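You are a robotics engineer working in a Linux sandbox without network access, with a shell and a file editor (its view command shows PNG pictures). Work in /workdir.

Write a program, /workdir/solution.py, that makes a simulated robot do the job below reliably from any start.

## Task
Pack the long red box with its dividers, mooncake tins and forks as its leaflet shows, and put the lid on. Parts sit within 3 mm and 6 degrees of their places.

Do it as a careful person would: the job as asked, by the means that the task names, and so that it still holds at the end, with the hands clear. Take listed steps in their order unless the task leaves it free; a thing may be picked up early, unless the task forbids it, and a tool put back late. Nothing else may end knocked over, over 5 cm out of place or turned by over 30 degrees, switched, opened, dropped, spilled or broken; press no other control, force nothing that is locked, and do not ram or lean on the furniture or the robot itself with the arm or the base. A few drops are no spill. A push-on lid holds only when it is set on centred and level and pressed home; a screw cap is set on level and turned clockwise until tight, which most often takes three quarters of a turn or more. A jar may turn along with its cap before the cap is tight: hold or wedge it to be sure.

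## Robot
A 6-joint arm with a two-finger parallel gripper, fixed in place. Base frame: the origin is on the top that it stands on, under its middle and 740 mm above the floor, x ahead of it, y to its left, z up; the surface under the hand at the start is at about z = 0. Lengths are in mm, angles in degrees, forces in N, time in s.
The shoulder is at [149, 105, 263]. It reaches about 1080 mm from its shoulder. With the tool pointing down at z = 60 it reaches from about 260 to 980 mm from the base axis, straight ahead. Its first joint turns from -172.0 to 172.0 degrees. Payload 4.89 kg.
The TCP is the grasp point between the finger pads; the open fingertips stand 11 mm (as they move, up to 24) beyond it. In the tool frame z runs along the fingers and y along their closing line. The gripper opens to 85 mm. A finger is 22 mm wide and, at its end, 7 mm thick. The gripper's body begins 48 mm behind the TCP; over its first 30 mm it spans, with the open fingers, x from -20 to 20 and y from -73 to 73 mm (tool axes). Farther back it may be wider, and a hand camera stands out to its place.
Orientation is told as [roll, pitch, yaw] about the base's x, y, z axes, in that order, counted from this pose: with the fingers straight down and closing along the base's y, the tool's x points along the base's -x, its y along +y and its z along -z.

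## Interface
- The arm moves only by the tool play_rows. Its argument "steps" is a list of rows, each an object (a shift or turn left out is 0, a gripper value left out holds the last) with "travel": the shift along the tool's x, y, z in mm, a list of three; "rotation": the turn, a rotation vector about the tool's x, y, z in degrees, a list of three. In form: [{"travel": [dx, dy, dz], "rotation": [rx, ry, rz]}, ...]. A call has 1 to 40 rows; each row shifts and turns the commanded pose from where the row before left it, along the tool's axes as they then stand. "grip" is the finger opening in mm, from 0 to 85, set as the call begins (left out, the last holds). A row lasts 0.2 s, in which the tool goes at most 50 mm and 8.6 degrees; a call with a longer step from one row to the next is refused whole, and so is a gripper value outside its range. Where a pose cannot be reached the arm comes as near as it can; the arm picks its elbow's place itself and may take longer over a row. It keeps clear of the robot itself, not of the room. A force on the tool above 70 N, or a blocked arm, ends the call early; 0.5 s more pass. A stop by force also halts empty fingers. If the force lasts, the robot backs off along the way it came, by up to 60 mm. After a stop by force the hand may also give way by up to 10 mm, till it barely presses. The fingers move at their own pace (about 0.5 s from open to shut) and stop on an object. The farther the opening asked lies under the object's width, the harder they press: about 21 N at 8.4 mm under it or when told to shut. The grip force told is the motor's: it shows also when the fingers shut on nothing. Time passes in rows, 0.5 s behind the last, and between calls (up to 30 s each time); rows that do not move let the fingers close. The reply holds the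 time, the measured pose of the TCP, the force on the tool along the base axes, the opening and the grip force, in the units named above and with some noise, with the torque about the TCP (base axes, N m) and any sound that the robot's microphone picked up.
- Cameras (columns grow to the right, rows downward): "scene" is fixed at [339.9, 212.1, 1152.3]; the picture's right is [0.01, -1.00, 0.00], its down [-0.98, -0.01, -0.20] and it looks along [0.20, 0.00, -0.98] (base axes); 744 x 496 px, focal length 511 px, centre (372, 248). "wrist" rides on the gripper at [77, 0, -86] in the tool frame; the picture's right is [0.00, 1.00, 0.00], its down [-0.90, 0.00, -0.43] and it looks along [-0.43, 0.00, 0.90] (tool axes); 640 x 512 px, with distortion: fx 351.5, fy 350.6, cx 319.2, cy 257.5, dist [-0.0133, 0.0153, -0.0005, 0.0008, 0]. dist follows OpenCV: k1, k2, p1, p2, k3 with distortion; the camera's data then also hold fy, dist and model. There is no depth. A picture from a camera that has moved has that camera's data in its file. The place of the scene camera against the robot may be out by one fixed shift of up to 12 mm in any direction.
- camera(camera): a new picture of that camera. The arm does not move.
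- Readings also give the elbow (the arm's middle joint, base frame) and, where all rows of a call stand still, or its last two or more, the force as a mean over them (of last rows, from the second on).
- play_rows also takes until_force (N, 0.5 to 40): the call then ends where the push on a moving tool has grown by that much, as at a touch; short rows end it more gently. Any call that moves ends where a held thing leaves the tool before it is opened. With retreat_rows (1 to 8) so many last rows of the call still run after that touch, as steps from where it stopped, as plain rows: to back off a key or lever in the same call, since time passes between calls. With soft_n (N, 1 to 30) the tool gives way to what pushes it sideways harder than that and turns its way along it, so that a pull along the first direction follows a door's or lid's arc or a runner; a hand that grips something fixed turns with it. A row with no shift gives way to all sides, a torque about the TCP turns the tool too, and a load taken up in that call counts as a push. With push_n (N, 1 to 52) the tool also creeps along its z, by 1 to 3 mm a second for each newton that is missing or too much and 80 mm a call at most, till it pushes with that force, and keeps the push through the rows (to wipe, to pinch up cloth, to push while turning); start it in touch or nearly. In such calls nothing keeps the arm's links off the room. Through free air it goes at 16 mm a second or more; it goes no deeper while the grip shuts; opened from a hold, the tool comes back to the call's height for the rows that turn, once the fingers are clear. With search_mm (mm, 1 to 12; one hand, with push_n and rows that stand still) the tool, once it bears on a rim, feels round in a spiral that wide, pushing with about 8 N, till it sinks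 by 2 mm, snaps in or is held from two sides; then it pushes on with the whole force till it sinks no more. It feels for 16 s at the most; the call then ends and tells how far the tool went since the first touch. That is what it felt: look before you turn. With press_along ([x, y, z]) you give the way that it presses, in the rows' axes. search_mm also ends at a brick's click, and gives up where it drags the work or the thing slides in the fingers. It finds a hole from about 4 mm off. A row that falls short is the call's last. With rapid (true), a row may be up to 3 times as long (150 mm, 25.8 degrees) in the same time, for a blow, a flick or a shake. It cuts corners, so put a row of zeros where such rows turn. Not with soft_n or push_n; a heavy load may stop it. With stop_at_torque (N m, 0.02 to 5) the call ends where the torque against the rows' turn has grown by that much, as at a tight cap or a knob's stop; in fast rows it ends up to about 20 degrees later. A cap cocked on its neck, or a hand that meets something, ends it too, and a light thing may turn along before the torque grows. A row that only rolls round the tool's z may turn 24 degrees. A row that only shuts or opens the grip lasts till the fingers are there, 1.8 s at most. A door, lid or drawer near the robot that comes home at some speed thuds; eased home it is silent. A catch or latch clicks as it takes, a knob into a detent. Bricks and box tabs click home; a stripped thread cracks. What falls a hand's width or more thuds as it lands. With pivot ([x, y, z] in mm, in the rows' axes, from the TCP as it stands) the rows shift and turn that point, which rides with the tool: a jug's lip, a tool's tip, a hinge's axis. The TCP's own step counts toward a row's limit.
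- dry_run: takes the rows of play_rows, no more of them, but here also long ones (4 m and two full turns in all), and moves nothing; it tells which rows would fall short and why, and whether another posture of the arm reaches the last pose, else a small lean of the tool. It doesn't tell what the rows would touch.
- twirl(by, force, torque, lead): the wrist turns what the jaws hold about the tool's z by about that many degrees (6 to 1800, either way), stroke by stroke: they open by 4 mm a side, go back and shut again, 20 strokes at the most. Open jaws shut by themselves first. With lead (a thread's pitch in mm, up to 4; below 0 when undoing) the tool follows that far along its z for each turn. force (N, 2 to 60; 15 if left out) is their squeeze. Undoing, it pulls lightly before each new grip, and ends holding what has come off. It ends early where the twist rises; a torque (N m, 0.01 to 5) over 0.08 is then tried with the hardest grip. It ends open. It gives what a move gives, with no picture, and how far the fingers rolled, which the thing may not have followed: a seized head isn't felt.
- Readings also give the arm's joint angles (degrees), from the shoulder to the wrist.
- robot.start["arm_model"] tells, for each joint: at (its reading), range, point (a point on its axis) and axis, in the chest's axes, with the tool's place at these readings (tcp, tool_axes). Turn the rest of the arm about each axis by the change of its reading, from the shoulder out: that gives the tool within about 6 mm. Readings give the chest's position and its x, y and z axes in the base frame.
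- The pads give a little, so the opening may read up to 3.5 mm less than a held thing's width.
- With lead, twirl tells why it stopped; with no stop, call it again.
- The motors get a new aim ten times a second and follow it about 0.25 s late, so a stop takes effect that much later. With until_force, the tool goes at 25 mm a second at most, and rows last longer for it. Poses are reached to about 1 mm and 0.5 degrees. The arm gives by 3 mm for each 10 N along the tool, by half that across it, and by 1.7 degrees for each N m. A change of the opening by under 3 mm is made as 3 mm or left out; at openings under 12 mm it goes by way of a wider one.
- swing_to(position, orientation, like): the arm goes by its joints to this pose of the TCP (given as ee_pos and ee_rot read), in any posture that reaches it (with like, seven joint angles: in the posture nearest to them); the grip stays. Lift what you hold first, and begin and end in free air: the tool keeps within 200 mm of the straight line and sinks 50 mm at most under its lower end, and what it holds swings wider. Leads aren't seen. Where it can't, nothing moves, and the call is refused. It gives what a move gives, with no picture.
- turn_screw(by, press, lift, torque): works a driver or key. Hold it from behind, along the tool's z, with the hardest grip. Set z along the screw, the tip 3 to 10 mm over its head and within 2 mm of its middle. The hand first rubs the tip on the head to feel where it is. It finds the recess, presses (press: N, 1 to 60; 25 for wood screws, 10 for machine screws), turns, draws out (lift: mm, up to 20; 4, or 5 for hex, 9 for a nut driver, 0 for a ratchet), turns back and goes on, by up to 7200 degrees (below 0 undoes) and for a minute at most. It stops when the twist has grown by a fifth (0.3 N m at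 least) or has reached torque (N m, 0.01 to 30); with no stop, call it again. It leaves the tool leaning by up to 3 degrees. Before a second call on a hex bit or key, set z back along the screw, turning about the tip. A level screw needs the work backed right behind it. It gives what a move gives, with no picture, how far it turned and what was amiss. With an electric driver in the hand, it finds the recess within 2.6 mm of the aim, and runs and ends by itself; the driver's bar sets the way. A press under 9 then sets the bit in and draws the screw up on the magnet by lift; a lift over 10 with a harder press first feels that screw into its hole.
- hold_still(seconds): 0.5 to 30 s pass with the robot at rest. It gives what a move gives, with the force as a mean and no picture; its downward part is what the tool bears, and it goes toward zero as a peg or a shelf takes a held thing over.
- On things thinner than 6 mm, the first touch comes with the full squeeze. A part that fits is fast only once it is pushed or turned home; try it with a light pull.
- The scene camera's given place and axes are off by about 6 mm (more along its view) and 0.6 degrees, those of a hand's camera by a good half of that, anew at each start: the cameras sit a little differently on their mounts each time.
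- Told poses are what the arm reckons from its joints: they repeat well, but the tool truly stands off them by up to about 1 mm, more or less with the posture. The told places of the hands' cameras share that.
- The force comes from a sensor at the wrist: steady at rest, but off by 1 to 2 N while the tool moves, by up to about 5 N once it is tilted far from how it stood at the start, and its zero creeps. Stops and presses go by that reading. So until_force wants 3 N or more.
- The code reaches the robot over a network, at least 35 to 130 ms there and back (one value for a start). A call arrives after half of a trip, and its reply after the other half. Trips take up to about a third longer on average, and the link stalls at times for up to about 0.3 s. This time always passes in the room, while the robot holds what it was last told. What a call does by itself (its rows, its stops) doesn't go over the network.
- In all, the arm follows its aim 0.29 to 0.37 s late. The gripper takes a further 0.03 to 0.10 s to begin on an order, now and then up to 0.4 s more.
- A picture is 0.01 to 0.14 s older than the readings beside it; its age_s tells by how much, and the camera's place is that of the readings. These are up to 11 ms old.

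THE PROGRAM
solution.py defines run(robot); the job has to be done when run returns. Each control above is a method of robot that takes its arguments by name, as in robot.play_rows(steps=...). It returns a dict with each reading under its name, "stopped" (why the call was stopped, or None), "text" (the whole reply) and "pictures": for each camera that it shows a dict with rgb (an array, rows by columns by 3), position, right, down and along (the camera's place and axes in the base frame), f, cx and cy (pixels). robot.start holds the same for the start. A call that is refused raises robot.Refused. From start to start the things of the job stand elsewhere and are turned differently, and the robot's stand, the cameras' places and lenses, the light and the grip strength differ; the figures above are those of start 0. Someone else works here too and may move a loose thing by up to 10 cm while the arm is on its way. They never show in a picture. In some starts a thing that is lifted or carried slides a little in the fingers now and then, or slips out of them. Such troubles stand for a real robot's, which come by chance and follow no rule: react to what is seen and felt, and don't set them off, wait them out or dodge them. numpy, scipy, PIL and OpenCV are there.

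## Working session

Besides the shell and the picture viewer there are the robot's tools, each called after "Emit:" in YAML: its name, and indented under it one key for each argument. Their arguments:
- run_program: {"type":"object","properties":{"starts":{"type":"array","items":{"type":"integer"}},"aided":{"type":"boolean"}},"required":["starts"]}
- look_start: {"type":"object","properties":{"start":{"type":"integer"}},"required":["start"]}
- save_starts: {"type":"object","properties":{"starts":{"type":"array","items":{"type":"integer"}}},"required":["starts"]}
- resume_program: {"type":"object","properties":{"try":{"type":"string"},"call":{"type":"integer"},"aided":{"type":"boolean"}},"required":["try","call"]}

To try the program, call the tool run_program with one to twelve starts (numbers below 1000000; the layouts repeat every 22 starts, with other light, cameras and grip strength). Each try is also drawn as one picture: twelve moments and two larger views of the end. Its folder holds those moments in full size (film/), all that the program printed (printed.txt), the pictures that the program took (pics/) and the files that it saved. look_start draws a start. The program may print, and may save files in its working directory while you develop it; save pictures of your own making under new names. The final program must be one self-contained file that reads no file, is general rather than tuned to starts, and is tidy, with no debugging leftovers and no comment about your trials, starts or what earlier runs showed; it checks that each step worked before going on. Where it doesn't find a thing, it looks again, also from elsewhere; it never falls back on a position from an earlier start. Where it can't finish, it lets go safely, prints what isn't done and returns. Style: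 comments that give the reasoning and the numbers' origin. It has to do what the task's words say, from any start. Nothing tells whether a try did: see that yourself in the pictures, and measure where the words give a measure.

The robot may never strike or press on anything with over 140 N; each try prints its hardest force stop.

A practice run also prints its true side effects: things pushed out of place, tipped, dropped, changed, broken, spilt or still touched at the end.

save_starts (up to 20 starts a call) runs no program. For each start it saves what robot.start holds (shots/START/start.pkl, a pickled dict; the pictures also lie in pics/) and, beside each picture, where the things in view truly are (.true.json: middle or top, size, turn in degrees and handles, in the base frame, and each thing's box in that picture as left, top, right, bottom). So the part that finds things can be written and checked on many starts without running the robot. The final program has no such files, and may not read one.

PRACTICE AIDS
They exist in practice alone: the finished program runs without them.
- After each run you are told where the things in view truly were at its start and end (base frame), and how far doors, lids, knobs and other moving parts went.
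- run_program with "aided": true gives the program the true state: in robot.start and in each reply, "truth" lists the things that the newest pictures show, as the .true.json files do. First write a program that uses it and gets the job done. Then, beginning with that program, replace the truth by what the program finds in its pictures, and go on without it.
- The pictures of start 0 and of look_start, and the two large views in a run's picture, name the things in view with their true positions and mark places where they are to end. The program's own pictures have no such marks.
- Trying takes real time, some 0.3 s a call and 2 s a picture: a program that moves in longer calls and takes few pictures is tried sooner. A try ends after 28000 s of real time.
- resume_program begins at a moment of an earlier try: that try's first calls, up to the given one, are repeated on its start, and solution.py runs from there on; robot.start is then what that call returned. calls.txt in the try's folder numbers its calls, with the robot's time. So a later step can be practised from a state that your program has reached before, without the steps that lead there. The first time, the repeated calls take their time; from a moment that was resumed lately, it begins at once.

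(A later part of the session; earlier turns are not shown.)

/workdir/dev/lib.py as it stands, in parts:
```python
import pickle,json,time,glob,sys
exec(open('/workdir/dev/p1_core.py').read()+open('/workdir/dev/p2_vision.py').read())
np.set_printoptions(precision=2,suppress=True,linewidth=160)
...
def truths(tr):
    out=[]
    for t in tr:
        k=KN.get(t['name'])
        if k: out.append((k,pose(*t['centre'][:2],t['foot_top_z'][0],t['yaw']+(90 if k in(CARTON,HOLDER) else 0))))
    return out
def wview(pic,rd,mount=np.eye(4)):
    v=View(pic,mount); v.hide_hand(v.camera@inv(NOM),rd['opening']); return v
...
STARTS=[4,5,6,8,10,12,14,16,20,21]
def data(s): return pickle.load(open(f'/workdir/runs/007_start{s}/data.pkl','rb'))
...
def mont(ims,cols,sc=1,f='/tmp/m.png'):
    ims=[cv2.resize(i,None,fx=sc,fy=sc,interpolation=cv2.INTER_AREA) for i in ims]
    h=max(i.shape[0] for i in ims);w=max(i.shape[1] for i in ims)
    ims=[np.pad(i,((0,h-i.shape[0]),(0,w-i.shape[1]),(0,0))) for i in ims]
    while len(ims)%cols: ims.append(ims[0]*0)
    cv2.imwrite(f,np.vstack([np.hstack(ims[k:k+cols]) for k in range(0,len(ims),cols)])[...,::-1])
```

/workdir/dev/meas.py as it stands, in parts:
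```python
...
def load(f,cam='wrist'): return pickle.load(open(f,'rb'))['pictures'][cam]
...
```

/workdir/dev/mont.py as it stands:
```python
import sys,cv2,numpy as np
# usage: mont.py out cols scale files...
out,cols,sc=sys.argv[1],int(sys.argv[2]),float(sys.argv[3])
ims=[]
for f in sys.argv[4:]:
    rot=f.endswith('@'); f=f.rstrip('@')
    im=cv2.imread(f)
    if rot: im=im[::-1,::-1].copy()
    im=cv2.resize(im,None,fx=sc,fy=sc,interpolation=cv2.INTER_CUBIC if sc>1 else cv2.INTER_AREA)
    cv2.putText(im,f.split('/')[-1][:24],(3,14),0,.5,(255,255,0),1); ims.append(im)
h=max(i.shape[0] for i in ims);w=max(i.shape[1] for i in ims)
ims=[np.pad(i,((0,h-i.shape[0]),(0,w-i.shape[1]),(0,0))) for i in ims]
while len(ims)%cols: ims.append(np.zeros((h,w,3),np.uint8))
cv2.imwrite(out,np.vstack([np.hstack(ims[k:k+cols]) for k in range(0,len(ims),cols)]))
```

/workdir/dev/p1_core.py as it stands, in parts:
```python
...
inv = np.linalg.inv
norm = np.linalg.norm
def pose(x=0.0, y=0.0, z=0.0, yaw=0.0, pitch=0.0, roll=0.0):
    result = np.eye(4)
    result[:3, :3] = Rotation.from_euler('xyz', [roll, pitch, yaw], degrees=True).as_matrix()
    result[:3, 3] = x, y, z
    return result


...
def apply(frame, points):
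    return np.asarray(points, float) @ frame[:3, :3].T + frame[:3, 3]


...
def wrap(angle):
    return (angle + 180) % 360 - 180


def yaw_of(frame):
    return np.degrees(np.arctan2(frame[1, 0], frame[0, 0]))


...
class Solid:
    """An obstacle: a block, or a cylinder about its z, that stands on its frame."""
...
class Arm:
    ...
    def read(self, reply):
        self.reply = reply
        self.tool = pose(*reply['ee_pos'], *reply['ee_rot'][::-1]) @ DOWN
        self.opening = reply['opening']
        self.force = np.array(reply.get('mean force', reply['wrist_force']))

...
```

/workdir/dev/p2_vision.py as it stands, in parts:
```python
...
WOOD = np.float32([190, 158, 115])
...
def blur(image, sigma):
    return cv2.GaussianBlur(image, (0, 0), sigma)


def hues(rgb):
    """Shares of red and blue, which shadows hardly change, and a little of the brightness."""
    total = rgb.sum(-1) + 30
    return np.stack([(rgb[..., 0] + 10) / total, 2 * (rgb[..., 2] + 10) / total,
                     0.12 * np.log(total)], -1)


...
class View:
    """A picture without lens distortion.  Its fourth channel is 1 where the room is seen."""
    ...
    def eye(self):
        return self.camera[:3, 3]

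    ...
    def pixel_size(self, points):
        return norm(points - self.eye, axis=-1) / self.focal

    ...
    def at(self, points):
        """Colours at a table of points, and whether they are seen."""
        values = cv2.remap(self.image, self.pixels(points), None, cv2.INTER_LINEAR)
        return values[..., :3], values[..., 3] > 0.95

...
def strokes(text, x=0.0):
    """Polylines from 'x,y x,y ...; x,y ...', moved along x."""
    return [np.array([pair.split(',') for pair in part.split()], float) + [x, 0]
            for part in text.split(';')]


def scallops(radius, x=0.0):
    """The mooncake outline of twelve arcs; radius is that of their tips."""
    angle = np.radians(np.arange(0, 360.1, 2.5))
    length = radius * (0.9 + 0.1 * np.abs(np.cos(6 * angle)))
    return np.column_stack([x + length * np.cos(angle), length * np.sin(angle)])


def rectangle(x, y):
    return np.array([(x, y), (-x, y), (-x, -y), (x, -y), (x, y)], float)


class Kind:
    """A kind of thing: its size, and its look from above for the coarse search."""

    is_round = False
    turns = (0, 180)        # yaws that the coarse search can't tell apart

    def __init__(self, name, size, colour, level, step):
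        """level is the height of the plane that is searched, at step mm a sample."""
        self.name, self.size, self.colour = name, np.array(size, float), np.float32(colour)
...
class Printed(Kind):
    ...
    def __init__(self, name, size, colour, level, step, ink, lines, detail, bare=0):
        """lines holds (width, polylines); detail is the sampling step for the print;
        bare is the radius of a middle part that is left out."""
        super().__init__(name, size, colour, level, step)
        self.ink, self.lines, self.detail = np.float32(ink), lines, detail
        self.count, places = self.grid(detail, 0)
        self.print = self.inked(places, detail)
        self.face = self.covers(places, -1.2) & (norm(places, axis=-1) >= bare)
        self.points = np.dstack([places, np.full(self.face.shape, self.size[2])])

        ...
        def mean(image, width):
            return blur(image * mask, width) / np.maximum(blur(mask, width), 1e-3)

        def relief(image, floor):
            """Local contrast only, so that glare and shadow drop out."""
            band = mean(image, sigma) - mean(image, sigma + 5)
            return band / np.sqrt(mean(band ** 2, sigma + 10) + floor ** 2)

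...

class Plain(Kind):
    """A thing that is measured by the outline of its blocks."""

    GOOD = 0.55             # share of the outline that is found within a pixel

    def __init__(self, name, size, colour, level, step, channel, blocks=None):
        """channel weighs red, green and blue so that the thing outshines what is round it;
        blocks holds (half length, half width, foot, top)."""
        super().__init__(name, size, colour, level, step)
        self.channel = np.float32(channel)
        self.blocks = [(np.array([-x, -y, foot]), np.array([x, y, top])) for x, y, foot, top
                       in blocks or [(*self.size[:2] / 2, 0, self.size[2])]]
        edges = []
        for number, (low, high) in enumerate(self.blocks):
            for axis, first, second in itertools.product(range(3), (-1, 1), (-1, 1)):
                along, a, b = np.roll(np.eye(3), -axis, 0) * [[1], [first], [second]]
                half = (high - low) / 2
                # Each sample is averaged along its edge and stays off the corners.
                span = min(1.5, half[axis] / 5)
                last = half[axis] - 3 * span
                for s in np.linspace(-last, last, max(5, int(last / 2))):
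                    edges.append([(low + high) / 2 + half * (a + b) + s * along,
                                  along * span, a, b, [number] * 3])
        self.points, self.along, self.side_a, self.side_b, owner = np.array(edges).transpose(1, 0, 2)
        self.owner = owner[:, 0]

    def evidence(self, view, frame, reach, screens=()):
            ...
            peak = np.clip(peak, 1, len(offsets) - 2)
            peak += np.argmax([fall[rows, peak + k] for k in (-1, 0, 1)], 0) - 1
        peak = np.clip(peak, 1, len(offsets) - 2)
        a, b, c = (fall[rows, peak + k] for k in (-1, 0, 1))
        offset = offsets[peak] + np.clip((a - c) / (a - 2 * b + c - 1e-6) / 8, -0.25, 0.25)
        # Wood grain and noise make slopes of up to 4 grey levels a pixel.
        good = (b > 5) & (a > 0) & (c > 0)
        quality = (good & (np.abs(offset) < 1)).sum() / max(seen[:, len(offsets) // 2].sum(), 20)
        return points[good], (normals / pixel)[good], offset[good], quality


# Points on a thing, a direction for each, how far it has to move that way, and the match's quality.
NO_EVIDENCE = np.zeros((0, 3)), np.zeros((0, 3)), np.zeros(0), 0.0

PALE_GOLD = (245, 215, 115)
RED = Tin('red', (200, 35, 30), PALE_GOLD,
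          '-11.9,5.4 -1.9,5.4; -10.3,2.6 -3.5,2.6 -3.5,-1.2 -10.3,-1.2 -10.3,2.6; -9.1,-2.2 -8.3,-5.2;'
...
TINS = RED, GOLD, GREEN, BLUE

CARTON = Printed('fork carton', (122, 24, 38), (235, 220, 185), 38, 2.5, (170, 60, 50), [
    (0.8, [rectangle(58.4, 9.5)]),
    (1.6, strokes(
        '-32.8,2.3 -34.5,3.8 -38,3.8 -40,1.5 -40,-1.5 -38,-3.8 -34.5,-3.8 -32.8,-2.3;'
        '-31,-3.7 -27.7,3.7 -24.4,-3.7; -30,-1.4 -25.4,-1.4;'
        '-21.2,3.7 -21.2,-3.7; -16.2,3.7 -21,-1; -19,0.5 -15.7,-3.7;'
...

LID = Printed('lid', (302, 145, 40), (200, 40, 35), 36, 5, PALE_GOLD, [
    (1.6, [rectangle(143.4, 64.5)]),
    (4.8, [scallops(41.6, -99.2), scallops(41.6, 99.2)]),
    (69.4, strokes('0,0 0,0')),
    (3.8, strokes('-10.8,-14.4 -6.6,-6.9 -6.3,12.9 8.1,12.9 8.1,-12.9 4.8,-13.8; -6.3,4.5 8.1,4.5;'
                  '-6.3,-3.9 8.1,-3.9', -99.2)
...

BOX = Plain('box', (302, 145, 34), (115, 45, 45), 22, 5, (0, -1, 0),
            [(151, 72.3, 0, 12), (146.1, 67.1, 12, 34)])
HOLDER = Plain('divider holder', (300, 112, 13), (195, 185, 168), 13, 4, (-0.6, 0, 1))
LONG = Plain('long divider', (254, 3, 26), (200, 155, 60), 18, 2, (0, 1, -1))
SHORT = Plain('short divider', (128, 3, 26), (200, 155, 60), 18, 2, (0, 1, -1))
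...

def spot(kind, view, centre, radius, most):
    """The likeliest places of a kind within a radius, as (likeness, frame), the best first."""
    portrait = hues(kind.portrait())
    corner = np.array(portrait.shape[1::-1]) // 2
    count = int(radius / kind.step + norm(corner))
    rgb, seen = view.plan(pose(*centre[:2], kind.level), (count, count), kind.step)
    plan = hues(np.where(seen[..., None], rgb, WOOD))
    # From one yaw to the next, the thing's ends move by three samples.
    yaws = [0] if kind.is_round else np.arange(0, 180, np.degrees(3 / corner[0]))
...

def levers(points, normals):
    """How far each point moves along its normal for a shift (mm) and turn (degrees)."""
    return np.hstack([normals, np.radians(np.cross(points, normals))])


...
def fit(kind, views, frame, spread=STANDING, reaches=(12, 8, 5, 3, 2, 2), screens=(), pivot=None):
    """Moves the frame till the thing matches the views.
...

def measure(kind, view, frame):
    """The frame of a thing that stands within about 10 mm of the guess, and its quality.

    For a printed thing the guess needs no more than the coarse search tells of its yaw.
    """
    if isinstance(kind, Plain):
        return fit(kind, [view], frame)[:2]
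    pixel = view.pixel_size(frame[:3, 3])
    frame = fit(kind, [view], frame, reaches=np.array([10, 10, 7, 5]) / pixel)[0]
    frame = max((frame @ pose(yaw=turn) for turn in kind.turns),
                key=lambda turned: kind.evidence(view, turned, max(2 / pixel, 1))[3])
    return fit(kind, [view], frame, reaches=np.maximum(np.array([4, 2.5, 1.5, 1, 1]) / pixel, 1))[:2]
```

View /tmp/m.png

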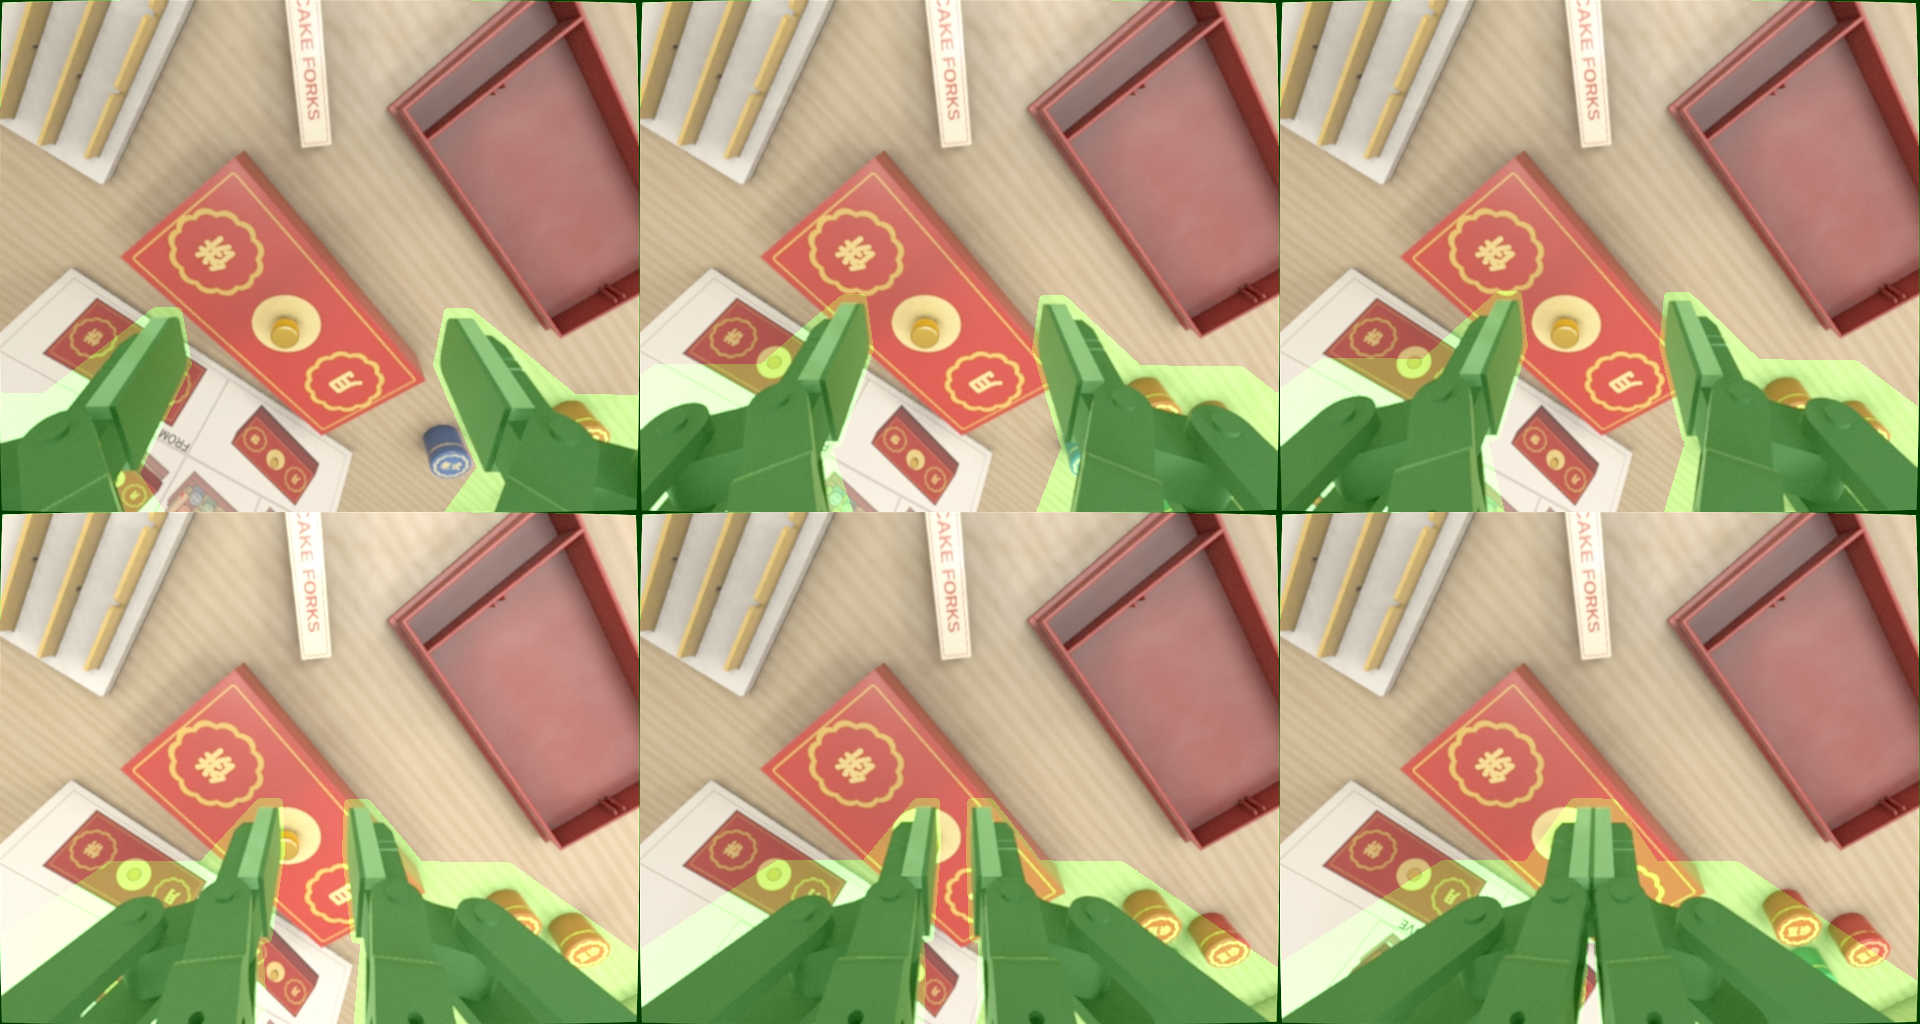

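```bash
cd /workdir/dev; cat > v2.py <<'E'
from lib import *
for s in range(24):
    st=pickle.load(open(f'../shots/{s}/start.pkl','rb')); v=View(st['pictures']['scene'])
    T=truths(json.load(open(f'../shots/{s}/pics/000_scene.true.json'))['things'])
    t0=time.time(); o=f'{s:2d} '
    for k in (BOX,LID,HOLDER,CARTON)+TINS:
        H=spot(k,v,[300,0],1000,4)
        tt=[f for kk,f in T if kk is k]
        o+=k.name[:3]+':'
        for sc,f in H[:len(tt)+1]:
            e=min([norm(f[:2,3]-t[:2,3]) for t in tt]+[999])
            o+=f'{sc*100:.0f}'+(f'({e:.0f})' if e<45 else 'x')+' '
        o+='|'
    print(o,round(time.time()-t0,1))
E
python v2.py
```

```text
 0 box:71(14) 45x |lid:70(11) 28x |div:67x |for:65(12) 38x |red:73(15) 73(14) 68x |gol:85(9) 79(13) 77x |gre:46(13) 45(4) 30x |blu:54(8) 51(5) 33x | 7.0
 1 box:58(7) 39x |lid:38(6) 32x |div:57x |for:70(5) 35x |red:69(2) 63x 57x |gol:79(8) 65(12) 65x |gre:49(13) 47(7) 46x |blu:75(5) 55(3) 36x | 7.3
 2 box:65(14) 47x |lid:65(11) 34x |div:65x |for:37(12) 34x |red:77(13) 60(11) 58x |gol:74(13) 70(9) 69x |gre:54(15) 51(17) 37x |blu:60(16) 60(18) 39x | 7.6
 3 box:56(12) 36x |lid:66(12) 36x |div:56x 56x |for:71(10) 39x |red:68x 57x 57x |gol:88(14) 58x 58x |gre:54(14) 46(17) 37x |blu:55(12) 54(16) 39x | 7.8
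 4 box:63(9) 41x |lid:67(14) 33x |div:59x 59x |for:46(10) 36x |red:80(11) 68x 63x |gol:89(12) 80(13) 74x |gre:46(9) 44(12) 38x |blu:59(12) 53(14) 36x | 7.9
 5 box:41x 40(13) |lid:41x 39x |div:59x 56x |for:36x 34x |red:58(42) 57(42) 54x |gol:65x 59(45) 57x |gre:52x 35(17) 31x |blu:62x 57x 42(20) | 8.1
 6 box:48(3) 44x |lid:57(6) 43x |div:59x |for:40x 39x |red:62(41) 54x 53x |gol:65(41) 63x 61x |gre:41(31) 40(34) 36(14) |blu:52x 36(8) 31x | 8.3
 7 box:71(14) 45x |lid:69(8) 32x |div:55x |for:48(16) 42x |red:72(10) 71x 71x |gol:88(9) 87(9) 77x |gre:53(10) 53x 40(5) |blu:65(12) 54(2) 37x | 8.2
 8 box:66(9) 40x |lid:69(16) 37x |div:61x |for:38x 36x |red:72(16) 64x 62x |gol:81(14) 78(17) 69x |gre:55(20) 47(20) 46x |blu:66(18) 55(8) 38x | 7.9
 9 box:70(18) 40x |lid:62(13) 34x |div:71x 64x |for:46(17) 38x |red:60(19) 58x 57(13) |gol:70(14) 65(20) 62x |gre:67(11) 54(9) 45x |blu:71(10) 54(10) 34x | 7.5
10 box:66(14) 38x |lid:63(15) 31x |div:60x 59x |for:56(14) 38x |red:70x 64(12) 64(20) |gol:88(19) 73x 69x |gre:55(21) 52(17) 46x |blu:64(16) 54(12) 39x | 7.4
11 box:64(16) 41x |lid:65(13) 38x |div:60x |for:37x 34(14) |red:75(14) 64(8) 64x |gol:79(16) 73(17) 68x |gre:51x 49(16) 45(13) |blu:74(14) 67(16) 34x | 7.1
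12 box:39x 39x |lid:37x 35x |div:64x 57x |for:41x 41x |red:80(12) 59x 58x |gol:72(17) 67x 65(25) |gre:74(13) 50(6) 44x |blu:68(9) 56(19) 38x | 7.1
13 box:53(21) 39x |lid:65(17) 33x |div:57x |for:47(20) 42x |red:59x 57x 57x |gol:69(17) 68(19) 63x |gre:57(13) 48(11) 33x |blu:58(6) 55(12) 38x | 7.3
14 box:65(13) 40x |lid:58(14) 31x |div:57x |for:39x 39x |red:69x 67(17) 63(23) |gol:86(16) 75(19) 73x |gre:46(11) 40(12) 35x |blu:61(17) 58(16) 36x | 7.0
15 box:36(35) 32x |lid:35x 29x |div:61x 56x |for:35(32) 35x |red:70x 67(24) 65x |gol:90(20) 81(16) 70x |gre:63(17) 42(14) 34x |blu:60(17) 52(13) 32x | 7.0
16 box:41(11) 39x |lid:57(13) 41x |div:59x |for:38x 36x |red:64(7) 59(6) 53x |gol:66(3) 66x 64(16) |gre:43(10) 43(7) 29x |blu:50(16) 49(12) 48(27) | 7.1
17 box:61(8) 38x |lid:66(8) 34x |div:57x |for:41(6) 39x |red:78(7) 71(6) 62x |gol:79(6) 78x 76x |gre:54x 40(2) 36(7) |blu:69(6) 53(4) 38x | 7.0
18 box:43(9) 40x |lid:59(14) 31x |div:58x |for:65(14) 41x |red:71(6) 67x 62x |gol:83(7) 68x 67x |gre:51(10) 45(10) 45x |blu:72(3) 65(5) 35x | 7.0
19 box:64(10) 42x |lid:67(11) 28x |div:59x |for:36x 35x |red:73(10) 67x 64(7) |gol:82(9) 73x 67(8) |gre:50(13) 49(14) 37x |blu:63(10) 57(12) 37x | 7.1
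20 box:40x 38x |lid:56(16) 35x |div:60x 57x |for:41x 34x |red:69(16) 66(22) 53x |gol:69x 67x 67(17) |gre:50(19) 48(18) 38(27) |blu:55(16) 50(19) 39x | 7.1
21 box:63(7) 40x |lid:65(7) 34x |div:59x 59x |for:64(7) 38x |red:79(10) 63(3) 59x |gol:74x 72(13) 71(9) |gre:54(11) 52(11) 47x |blu:73(9) 62(12) 38x | 7.3
22 box:51(18) 34x |lid:55(16) 44x |div:54x |for:64(24) 40x |red:64(24) 63(25) 55x |gol:69(17) 66(20) 66x |gre:43(29) 42(12) 32(36) |blu:50(29) 48(26) 35x | 7.6
23 box:72(2) 39x |lid:64(6) 35x |div:64x |for:68(3) 42x |red:77(5) 69(6) 65x |gol:80x 79(8) 77x |gre:41x 38(10) 37x |blu:60(5) 55(5) 36x | 7.5
```

```bash
cd /workdir; python dev/mont.py /tmp/m.png 3 0.86 shots/{5,6,12,15,16,20,22,23,3}/pics/000_scene.png
```

```text
(no output)
```

View /tmp/m.png

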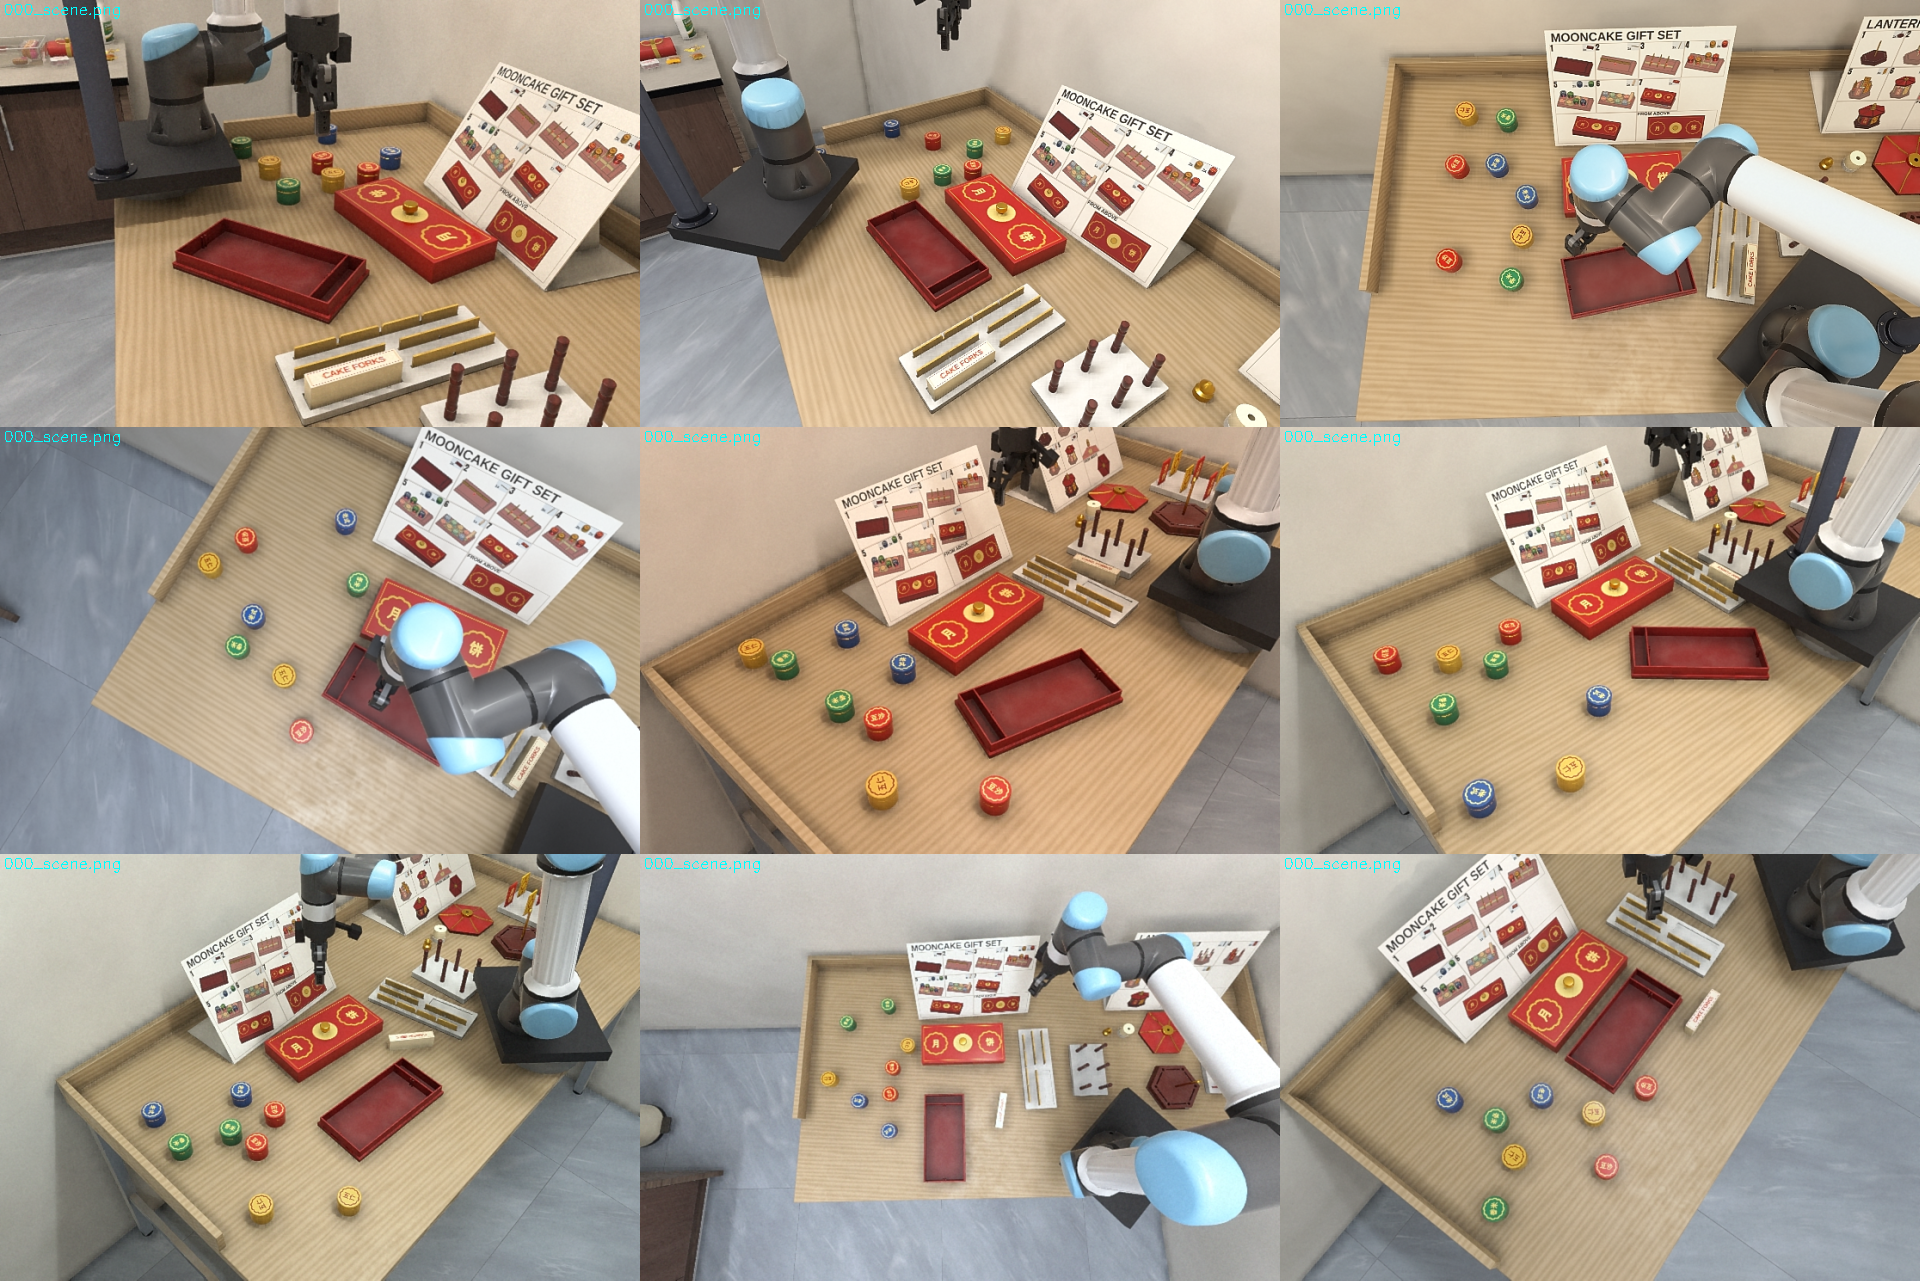

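```bash
cd /workdir/dev; cat > v3.py <<'E'
from lib import *
from collections import defaultdict
R=defaultdict(list)
for s in STARTS:
    d=data(s); T=truths(d['start']['truth'])
    for i,sh in enumerate(d['shots']):
        if not sh['name'].startswith('o_'): continue
        v=wview(sh['pic'],sh['reading']); T=truths(sh['truth'])+[t for t in truths(d['start']['truth'])]
        c=v.eye-v.camera[:3,2]*v.eye[2]/v.camera[2,2]
        for k in (BOX,LID,HOLDER,CARTON)+TINS:
            t0=time.time(); H=spot(k,v,c,450,4 if k.is_round else 2); t1=time.time()
            tt=[f for kk,f in T if kk is k]; got=[]
            for rank,(sc,f) in enumerate(H):
                g,q=measure(k,v,f)
                t=min(tt,key=lambda t:norm(f[:2,3]-t[:2,3])) if tt else pose(1e4)
                e0=norm(f[:2,3]-t[:2,3]); e=norm(g[:2,3]-t[:2,3]); ey=wrap(yaw_of(g)-yaw_of(t))
                if isinstance(k,Plain): ey=wrap(2*ey)/2
                R[k.name].append((s,i,rank,sc,e0,q,e,ey,t1-t0,(time.time()-t1)/(rank+1),v.pixel_size(f[:3,3])))
pickle.dump(dict(R),open('/tmp/R.pkl','wb'))
for k,r in R.items():
    r=np.array(r); tr=r[:,4]<35; P=lambda a: np.percentile(a,[0,10,50,90,100])
    print(k,tr.sum(),'t',r[:,8:10].mean(0)); print('  true like',P(r[tr,3]),'e0',P(r[tr,4]),'q',P(r[tr,5]),'\n  false like',P(r[~tr,3]),'q',P(r[~tr,5]))
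    g=tr&(r[:,5]>.55); print('  good',g.sum(),'e',P(r[g,6]),'ey',P(abs(r[g,7])))
E
time python v3.py
```

```text
box 26 t [0.26 0.03]
  true like [0.31 0.33 0.52 0.62 0.67] e0 [ 0.15  3.92  8.98 26.58 33.99] q [0.13 0.58 0.86 1.   1.  ] 
  false like [0.27 0.3  0.36 0.42 0.47] q [0.07 0.2  0.43 0.72 0.9 ]
  good 23 e [1.46 2.48 3.67 6.37 8.62] ey [0.03 0.11 0.32 0.53 0.81]
lid 37 t [0.26 0.13]
  true like [0.33 0.38 0.52 0.76 0.84] e0 [ 0.43  2.36  5.02 20.   28.06] q [0.   0.28 0.81 0.93 0.97] 
  false like [0.18 0.23 0.29 0.36 0.44] q [-0.04 -0.    0.07  0.18  0.34]
  good 31 e [0.7  1.91 3.93 7.21 8.7 ] ey [0.01 0.04 0.26 0.78 0.97]
divider holder 8 t [0.52 0.03]
  true like [0.42 0.48 0.59 0.67 0.68] e0 [ 1.52  1.57  3.95 15.54 18.22] q [0.42 0.49 0.9  1.   1.  ] 
  false like [0.38 0.41 0.52 0.63 0.72] q [0.   0.07 0.27 0.49 0.94]
  good 6 e [2.45 2.56 3.55 4.93 5.59] ey [0.01 0.09 0.25 0.78 0.85]
fork carton 10 t [0.8  0.04]
  true like [0.44 0.44 0.64 0.72 0.73] e0 [ 1.13  2.2   4.13 13.86 24.79] q [0.38 0.68 0.84 0.88 0.9 ] 
  false like [0.26 0.29 0.34 0.41 0.47] q [-0.05  0.06  0.19  0.37  0.51]
  good 9 e [ 0.78  2.23  3.   10.49 13.78] ey [0.18 0.19 0.5  0.61 0.62]
red tin 60 t [0.03 0.14]
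  true like [0.41 0.59 0.66 0.76 0.89] e0 [ 0.95  4.64 11.5  21.73 34.73] q [0.06 0.12 0.24 0.97 0.99] 
  false like [0.4  0.49 0.57 0.63 0.69] q [0.01 0.1  0.19 0.3  0.43]
  good 20 e [1.86 2.03 3.74 6.17 7.86] ey [0.01 0.03 0.16 0.49 0.79]
gold tin 56 t [0.03 0.14]
  true like [0.44 0.59 0.71 0.8  0.89] e0 [ 0.49  4.07 12.68 26.31 34.02] q [0.08 0.12 0.22 0.95 0.98] 
  false like [0.41 0.53 0.63 0.72 0.78] q [-0.04  0.12  0.2   0.3   0.42]
  good 21 e [1.99 2.89 3.9  6.03 7.51] ey [  0.08   0.1    0.31   0.7  178.96]
green tin 81 t [0.03 0.14]
  true like [0.26 0.33 0.45 0.58 0.79] e0 [ 0.09  4.52 13.3  29.2  33.53] q [0.03 0.14 0.26 0.97 0.98] 
  false like [0.21 0.23 0.28 0.43 0.48] q [0.   0.09 0.19 0.89 0.94]
  good 24 e [0.39 2.34 3.73 5.54 8.8 ] ey [0.01 0.03 0.24 0.68 1.16]
blue tin 93 t [0.03 0.14]
  true like [0.27 0.33 0.52 0.67 0.81] e0 [ 0.38  4.02 13.69 28.16 33.45] q [-0.03  0.1   0.21  0.96  0.98] 
  false like [0.23 0.26 0.29 0.34 0.52] q [-0.13  0.08  0.2   0.86  0.92]
  good 21 e [0.46 2.11 3.21 5.57 7.62] ey [0.01 0.05 0.25 0.68 0.87]
real	3m36.061s
user	3m39.806s
sys	0m0.571s
```

```bash
cd /workdir/dev; python - <<'E'
s=open('p2_vision.py').read()
a=s.index("class Kind:"); b=s.index("class Plain(Kind):")
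s=s[:a]+'''def relief(image, seen, fine, coarse):
    """Local contrast alone, so that glare and shadow drop out; the widths are in samples."""
    mask = np.float32(seen)

    def mean(values, width):
        return blur(values * mask, width) / np.maximum(blur(mask, width), 1e-3)

    band = mean(image, fine) - mean(image, coarse)
    # Less than 2 % of the ink's contrast is noise.
    return mask * band / np.sqrt(mean(band ** 2, 2 * coarse) + 0.02 ** 2)


class Pattern:
    """A template for searching a level plane; features turns a plan view into its like."""

    def __init__(self, template, features, level, step):
        self.template, self.features, self.level, self.step = template, features, level, step

    def spot(self, view, frame, radius, yaws, most=1):
        """The likeliest places round the frame, as (likeness, frame), the best first."""
        shape = self.template.shape[1::-1]
        corner = np.array(shape) // 2
        count = int(radius / self.step + norm(corner))
        plan = self.features(*view.plan(frame @ pose(z=self.level), (count, count), self.step))
        hits = []
        for yaw in yaws:
            turned = cv2.warpAffine(plan, cv2.getRotationMatrix2D((count, count), yaw, 1),
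                                    plan.shape[:2], borderMode=cv2.BORDER_REPLICATE)
            # Likeness is 1 for the same pattern at the same contrast, so faint ones don't count.
            spread = (cv2.blur(turned ** 2, shape) - cv2.blur(turned, shape) ** 2
                      + self.template.var((0, 1)))[corner[1]:-corner[1], corner[0]:-corner[0]]
            likeness = (cv2.matchTemplate(turned, self.template, cv2.TM_CCOEFF)
                        * 2 / (np.atleast_3d(spread).sum(2) * np.prod(shape)))
            x, y = np.meshgrid(*[np.arange(c - count, count - c + 1) * self.step for c in corner])
            likeness[np.hypot(x, y) > radius] = -1
            for _ in range(most):
                _, best, _, (column, row) = cv2.minMaxLoc(likeness)
                cv2.circle(likeness, (column, row), int(corner[1]), -1, -1)
                hits.append((best, frame @ pose(yaw=yaw) @ pose(x[row, column], y[row, column])))
        kept = []
        for hit in sorted(hits, key=lambda hit: -hit[0]):
            if len(kept) < most and not any(
                    (np.abs(inv(other) @ hit[1])[:2, 3] < corner * self.step).all() for _, other in kept):
                kept.append(hit)
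        return kept


class Kind:
    """A kind of thing: its size and colour, and how it is searched for."""

    is_round = False

    def __init__(self, name, size, colour):
        self.name, self.size, self.colour = name, np.array(size, float), np.float32(colour)

    def __str__(self):
        return self.name

    def places(self, step, margin):
        """A grid in the thing's xy plane, out to a margin round it."""
        count = np.ceil((self.size[:2] / 2 + margin) / step)
        return np.dstack(np.meshgrid(*[np.arange(-n, n + 1) * step for n in count]))

    def covers(self, places, margin=0.0):
        if self.is_round:
            return norm(places[..., :2], axis=-1) < self.size[0] / 2 + margin
        return (np.abs(places[..., :2]) < self.size[:2] / 2 + margin).all(-1)

    def paint(self, places):
        return self.colour

    def spot(self, view, centre, radius, most):
        """Candidates within a radius: where the colours look like the thing on wood."""
        step = np.sqrt(self.size[1]) / 2.2
        places = self.places(step, 12)
        portrait = np.where(self.covers(places)[..., None], self.paint(places), WOOD)
        pattern = Pattern(hues(np.float32(portrait)),
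                          lambda rgb, seen: hues(np.where(seen[..., None], rgb, WOOD)),
                          self.size[2] - 5, step)
        # From one yaw to the next, the thing's ends move by three samples.
        yaws = np.arange(0, 180, np.degrees(6 * step / self.size[0]))
        return pattern.spot(view, pose(*centre[:2]), radius, yaws, most)

    def corners(self):
        if self.is_round:
            angle = np.radians(np.arange(0, 360, 30))
            outline = np.column_stack([np.cos(angle), np.sin(angle)]) * self.size[:2] / 2
        else:
            outline = rectangle(*self.size[:2] / 2)[:4]
        return np.array([(x, y, z) for x, y in outline for z in (0, self.size[2])])

    def solid(self, frame):
        return Solid(frame, self.size, self.is_round)


class Printed(Kind):
    """A thing that is measured by the print on its top."""

    GOOD = 0.65             # correlation with the print; other things stay under 0.55
    turns = [turn + nudge for turn in (0, 180) for nudge in range(-9, 10, 3)]

    def __init__(self, name, size, colour, ink, lines, detail, bare=0):
        """lines holds (width, polylines); detail is the step at which the print is sampled;
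        bare is the radius of a middle part that is left out."""
        super().__init__(name, size, colour)
        self.contrast, self.lines, self.detail = np.float32(ink) - self.colour, lines, detail
        places = self.places(detail, 0)
        self.print = self.inked(places)
        self.face = self.covers(places, -1.2) & (norm(places, axis=-1) >= bare)
        self.points = np.dstack([places, np.full(self.face.shape, self.size[2])])
        places = self.places(2.5 * detail, -2)
        self.pattern = Pattern(relief(self.inked(places), self.covers(places), 1.2, 3),
                               lambda rgb, seen: relief(self.inkiness(rgb), seen, 0.8, 3),
                               self.size[2], 2.5 * detail)

    def inked(self, places):
        """How much ink each place bears; drawn eight times as fine, for true line widths."""
        step = (places[0, 1, 0] - places[0, 0, 0]) / 8
        canvas = np.zeros(np.array(places.shape[:2]) * 8, np.uint8)
        for width, polylines in self.lines:
            curves = [np.int32(np.round((curve - places[0, 0]) / step + 3.5)) for curve in polylines]
            cv2.polylines(canvas, curves, False, 1, max(1, round(width / step) - 1))
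        return cv2.resize(np.float32(canvas), places.shape[1::-1], interpolation=cv2.INTER_AREA)

    def inkiness(self, rgb):
        return rgb @ self.contrast / (self.contrast @ self.contrast)

    def paint(self, places):
        return self.colour + self.inked(places)[..., None] * self.contrast

    def evidence(self, view, frame, reach, screens=()):
        """Compares the picture with the print, both blurred to match the reach (pixels)."""
        top = frame @ pose(z=self.size[2])
        rgb, seen = view.plan(top, np.array(self.face.shape[::-1]) // 2, self.detail)
        seen &= self.face
        if seen.sum() < 0.15 * self.face.sum():
            return NO_EVIDENCE
        pixel = view.pixel_size(top[:3, 3]) / self.detail
        sigma = max(0.4 * reach * pixel, 0.7)
        found = relief(self.inkiness(rgb), seen, sigma, sigma + 5)
        wanted = relief(blur(self.print, pixel), seen, sigma, sigma + 5)
        seen = cv2.erode(np.uint8(seen), None) > 0
        slope = np.dstack(np.gradient((found + wanted) / 2, self.detail)[::-1])[seen]
        points, found, wanted = self.points[seen], found[seen], wanted[seen]
        # A point that rises moves across the plan view, away from the camera.
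        ray = points - apply(inv(frame), view.eye)
        normals = np.column_stack([slope, -(slope * ray[:, :2]).sum(1) / ray[:, 2]])
        quality = found @ wanted / (norm(found) * norm(wanted) + 1e-6)
        # Blurred neighbours tell the same, so they share their weight.
        return points, normals / sigma, (wanted - found) / sigma, quality

    def measure(self, view, frame, radius=25):
        """The frame of a level thing near the guess, and the quality of the match."""
        frame = self.pattern.spot(view, frame, radius, self.turns)[0][1]
        return fit(self, [view], frame, reaches=(4, 3, 2, 2))[:2]


class Tin(Printed):
    is_round = True
    turns = np.arange(0, 360, 10)

    def __init__(self, name, colour, ink, lettering):
        super().__init__(f'{name} tin', (51, 51, 42), colour, ink,
                         [(2.1, [scallops(21.1)]), (1.6, strokes(lettering))], 0.5)

    def spot(self, view, centre, radius, most):
        """Candidates by the printed ring, which shows through glare, and by the hue inside it."""
        return [(likeness, frame) for likeness, frame
                in self.pattern.spot(view, pose(*centre[:2]), radius, (0, 45, 90, 135), 12)
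                if likeness > 0.25 and tin_colour(view, frame) is self][:most]

    def measure(self, view, frame, radius=10):
        """The ring fits every 30 degrees, so the lettering decides among those yaws."""
        frame = super().measure(view, frame, radius)[0]
        frame = max((frame @ pose(yaw=turn) for turn in range(0, 360, 30)),
                    key=lambda turned: self.evidence(view, turned, 1)[3])
        frame, quality, _ = fit(self, [view], frame, reaches=(2, 2))
        return frame, quality if tin_colour(view, frame) is self else 0.0


def tin_colour(view, frame):
    """The kind of tin whose hue lies between ring and lettering; glare leaves the hue as it is."""
    rgb, _ = view.at(apply(frame @ pose(z=42), [np.pad(scallops(16), ((0, 0), (0, 1)))]))
    tint = np.median(rgb[0], 0)
    tint -= tint.mean()
    return max(TINS, key=lambda tin: tint @ tin.colour / tin.colour.std())


'''+s[b:]
s=s.replace('''    def __init__(self, name, size, colour, level, step, channel, blocks=None):''','''    def __init__(self, name, size, colour, channel, blocks=None):''')
s=s.replace('''        super().__init__(name, size, colour, level, step)
        self.channel''','''        super().__init__(name, size, colour)
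        self.channel''')
s=s.replace('''        return points[good], (normals / pixel)[good], offset[good], quality
''','''        return points[good], (normals / pixel)[good], offset[good], quality

    def measure(self, view, frame):
        """The frame of a level thing near the guess, and the quality of the match."""
        frame, quality, error = fit(self, [view], frame)
        # Edges that all run one way leave the place open.
        return frame, quality if error[:2].max() < 0.6 else 0.0
''')
s=s.replace("(235, 220, 185), 38, 2.5, (170","(235, 220, 185), (170").replace("(200, 40, 35), 36, 5, PALE","(200, 40, 35), PALE").replace("(115, 45, 45), 22, 5, (0","(115, 45, 45), (0").replace("168), 13, 4, (-","168), (-").replace("60), 18, 2, (0","60), (0")
a=s.index("def spot(kind, view"); b=s.index("def levers")
s=s[:a]+s[b:]
s=s[:s.index("\n\ndef measure(kind")]
open('p2_vision.py','w').write(s)
E
cat > v3.py <<'E'
from lib import *
from collections import defaultdict
R=defaultdict(list); N=defaultdict(int); miss=[]
for s in STARTS:
    d=data(s); T=truths(d['start']['truth'])
    for i,sh in enumerate(d['shots']):
        if not sh['name'].startswith('o_'): continue
        v=wview(sh['pic'],sh['reading']); T=truths(sh['truth'])+[t for t in truths(d['start']['truth'])]
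        c=v.eye-v.camera[:3,2]*v.eye[2]/v.camera[2,2]
        for k in (BOX,LID,HOLDER,CARTON)+TINS:
            t0=time.time(); H=k.spot(v,c,450,3 if k.is_round else 2); t1=time.time()
            tt=[f for kk,f in T if kk is k]; got=[]
            if k is HOLDER: tt=[f@pose(0,-42) for kk,f in T if kk is LONG]
            for rank,(sc,f) in enumerate(H):
                g,q=k.measure(v,f)
                t=min(tt,key=lambda t:norm(f[:2,3]-t[:2,3])) if tt else pose(1e4)
                e0=norm(f[:2,3]-t[:2,3]); e=norm(g[:2,3]-t[:2,3]); ey=wrap(yaw_of(g)-yaw_of(t))
                if isinstance(k,Plain): ey=wrap(2*ey)/2
                R[k.name].append((s,i,rank,sc,e0,q,e,ey,t1-t0,(time.time()-t1)/(rank+1),v.pixel_size(f[:3,3])))
                if q>k.GOOD: got.append(g)
            for t in tt[:2 if k.is_round else 1]:
                if v.at(apply(t,k.corners()[None]))[1].all() and norm(t[:2,3]-c[:2])<430:
                    N[k.name]+=1
                    if not any(norm(g[:2,3]-t[:2,3])<15 for g in got):
                        miss.append((s,i,k.name,round(v.pixel_size(t[:3,3]),1),cv2.resize(np.uint8(v.plan(t@pose(z=k.size[2]),(50,50),k.size[0]/80)[0]),(160,160))))
pickle.dump(dict(R),open('/tmp/R.pkl','wb'))
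for k,r in R.items():
    r=np.array(r); tr=r[:,4]<35; P=lambda a: np.percentile(a,[0,10,50,90,100]) if len(a) else 0
    print(k,N[k],tr.sum(),'t',r[:,8:10].mean(0)); print('  true like',P(r[tr,3]),'e0',P(r[tr,4]),'q',P(r[tr,5]),'\n  false like',P(r[~tr,3]),'q',P(r[~tr,5]))
    g=tr&(r[:,5]>.6); print('  good',g.sum(),'e',P(r[g,6]),'ey',P(abs(r[g,7])))
print([m[:4] for m in miss]); mont([m[4] for m in miss],8)
E
time python v3.py
```

```text
box 11 28 t [0.21 0.03]
  true like [0.3  0.37 0.53 0.66 0.69] e0 [ 1.28  2.36  9.12 26.58 32.16] q [0.41 0.65 0.89 1.   1.  ] 
  false like [0.29 0.3  0.36 0.43 0.49] q [0.   0.   0.43 0.86 0.97]
  good 26 e [1.46 2.25 3.65 6.09 8.62] ey [0.03 0.11 0.33 0.62 1.01]
lid 17 37 t [0.21 0.07]
  true like [0.34 0.38 0.53 0.77 0.83] e0 [ 1.06  2.07  7.42 15.77 19.59] q [0.62 0.72 0.9  0.97 0.98] 
  false like [0.2  0.22 0.29 0.37 0.49] q [0.   0.08 0.15 0.22 0.41]
  good 37 e [0.65 1.8  4.5  7.27 8.69] ey [0.01 0.06 0.25 0.77 0.97]
divider holder 10 9 t [0.34 0.03]
  true like [0.45 0.52 0.61 0.68 0.69] e0 [ 0.99  1.3   4.53 11.53 14.29] q [0.68 0.83 0.94 1.   1.  ] 
  false like [0.32 0.43 0.53 0.63 0.74] q [0.   0.   0.   0.45 0.94]
  good 9 e [2.3  2.32 3.72 4.62 5.24] ey [0.01 0.13 0.36 0.73 0.85]
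fork carton 13 11 t [0.95 0.03]
  true like [0.35 0.38 0.57 0.65 0.68] e0 [ 0.5   2.17  8.38 25.34 28.07] q [0.59 0.83 0.91 0.94 0.95] 
  false like [0.23 0.26 0.29 0.34 0.39] q [0.1  0.23 0.35 0.52 0.65]
  good 10 e [ 0.82  2.38  4.09 13.97 16.17] ey [0.18 0.2  0.52 0.59 0.66]
red tin 62 71 t [0.1  0.07]
  true like [0.38 0.66 0.76 0.81 0.89] e0 [ 0.81  2.35  5.05 10.62 14.14] q [0.84 0.95 0.97 0.98 0.99] 
  false like [0.28 0.29 0.32 0.38 0.51] q [0.3  0.31 0.45 0.58 0.71]
  good 71 e [ 1.44  2.09  4.7  11.18 13.43] ey [0.01 0.05 0.24 0.95 2.13]
gold tin 51 56 t [0.1  0.07]
  true like [0.32 0.56 0.72 0.83 0.88] e0 [ 0.38  2.77  4.73 10.22 32.58] q [0.34 0.94 0.95 0.97 0.98] 
  false like [0.28 0.29 0.31 0.37 0.44] q [0.13 0.34 0.41 0.53 0.67]
  good 54 e [ 0.05  2.88  4.66 10.08 13.16] ey [0.   0.04 0.47 0.9  1.68]
green tin 54 64 t [0.1  0.07]
  true like [0.3  0.46 0.77 0.84 0.89] e0 [ 0.28  2.36  5.14 10.67 15.23] q [0.   0.95 0.97 0.98 0.99] 
  false like 0 q 0
  good 61 e [ 0.39  2.4   5.02 10.12 15.5 ] ey [  0.02   0.08   0.31   0.77 149.98]
blue tin 55 63 t [0.1  0.07]
  true like [0.31 0.69 0.76 0.87 0.93] e0 [ 0.97  1.56  4.57  9.81 19.12] q [0.52 0.96 0.97 0.98 0.99] 
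  false like 0 q 0
  good 62 e [ 0.5   1.66  4.58  8.91 14.39] ey [0.03 0.08 0.35 0.78 1.28]
[(6, 0, 'divider holder', np.float64(1.4)), (8, 0, 'lid', np.float64(1.8)), (8, 0, 'divider holder', np.float64(1.4)), (8, 0, 'fork carton', np.float64(1.4)), (8, 4, 'gold tin', np.float64(1.5)), (10, 0, 'box', np.float64(1.8)), (12, 0, 'fork carton', np.float64(1.4)), (14, 0, 'fork carton', np.float64(1.4)), (14, 2, 'box', np.float64(1.4)), (14, 4, 'gold tin', np.float64(1.9)), (14, 4, 'blue tin', np.float64(1.5)), (20, 0, 'fork carton', np.float64(1.4)), (20, 4, 'green tin', np.float64(1.5))]
real	2m28.234s
user	2m32.513s
sys	0m0.672s
```

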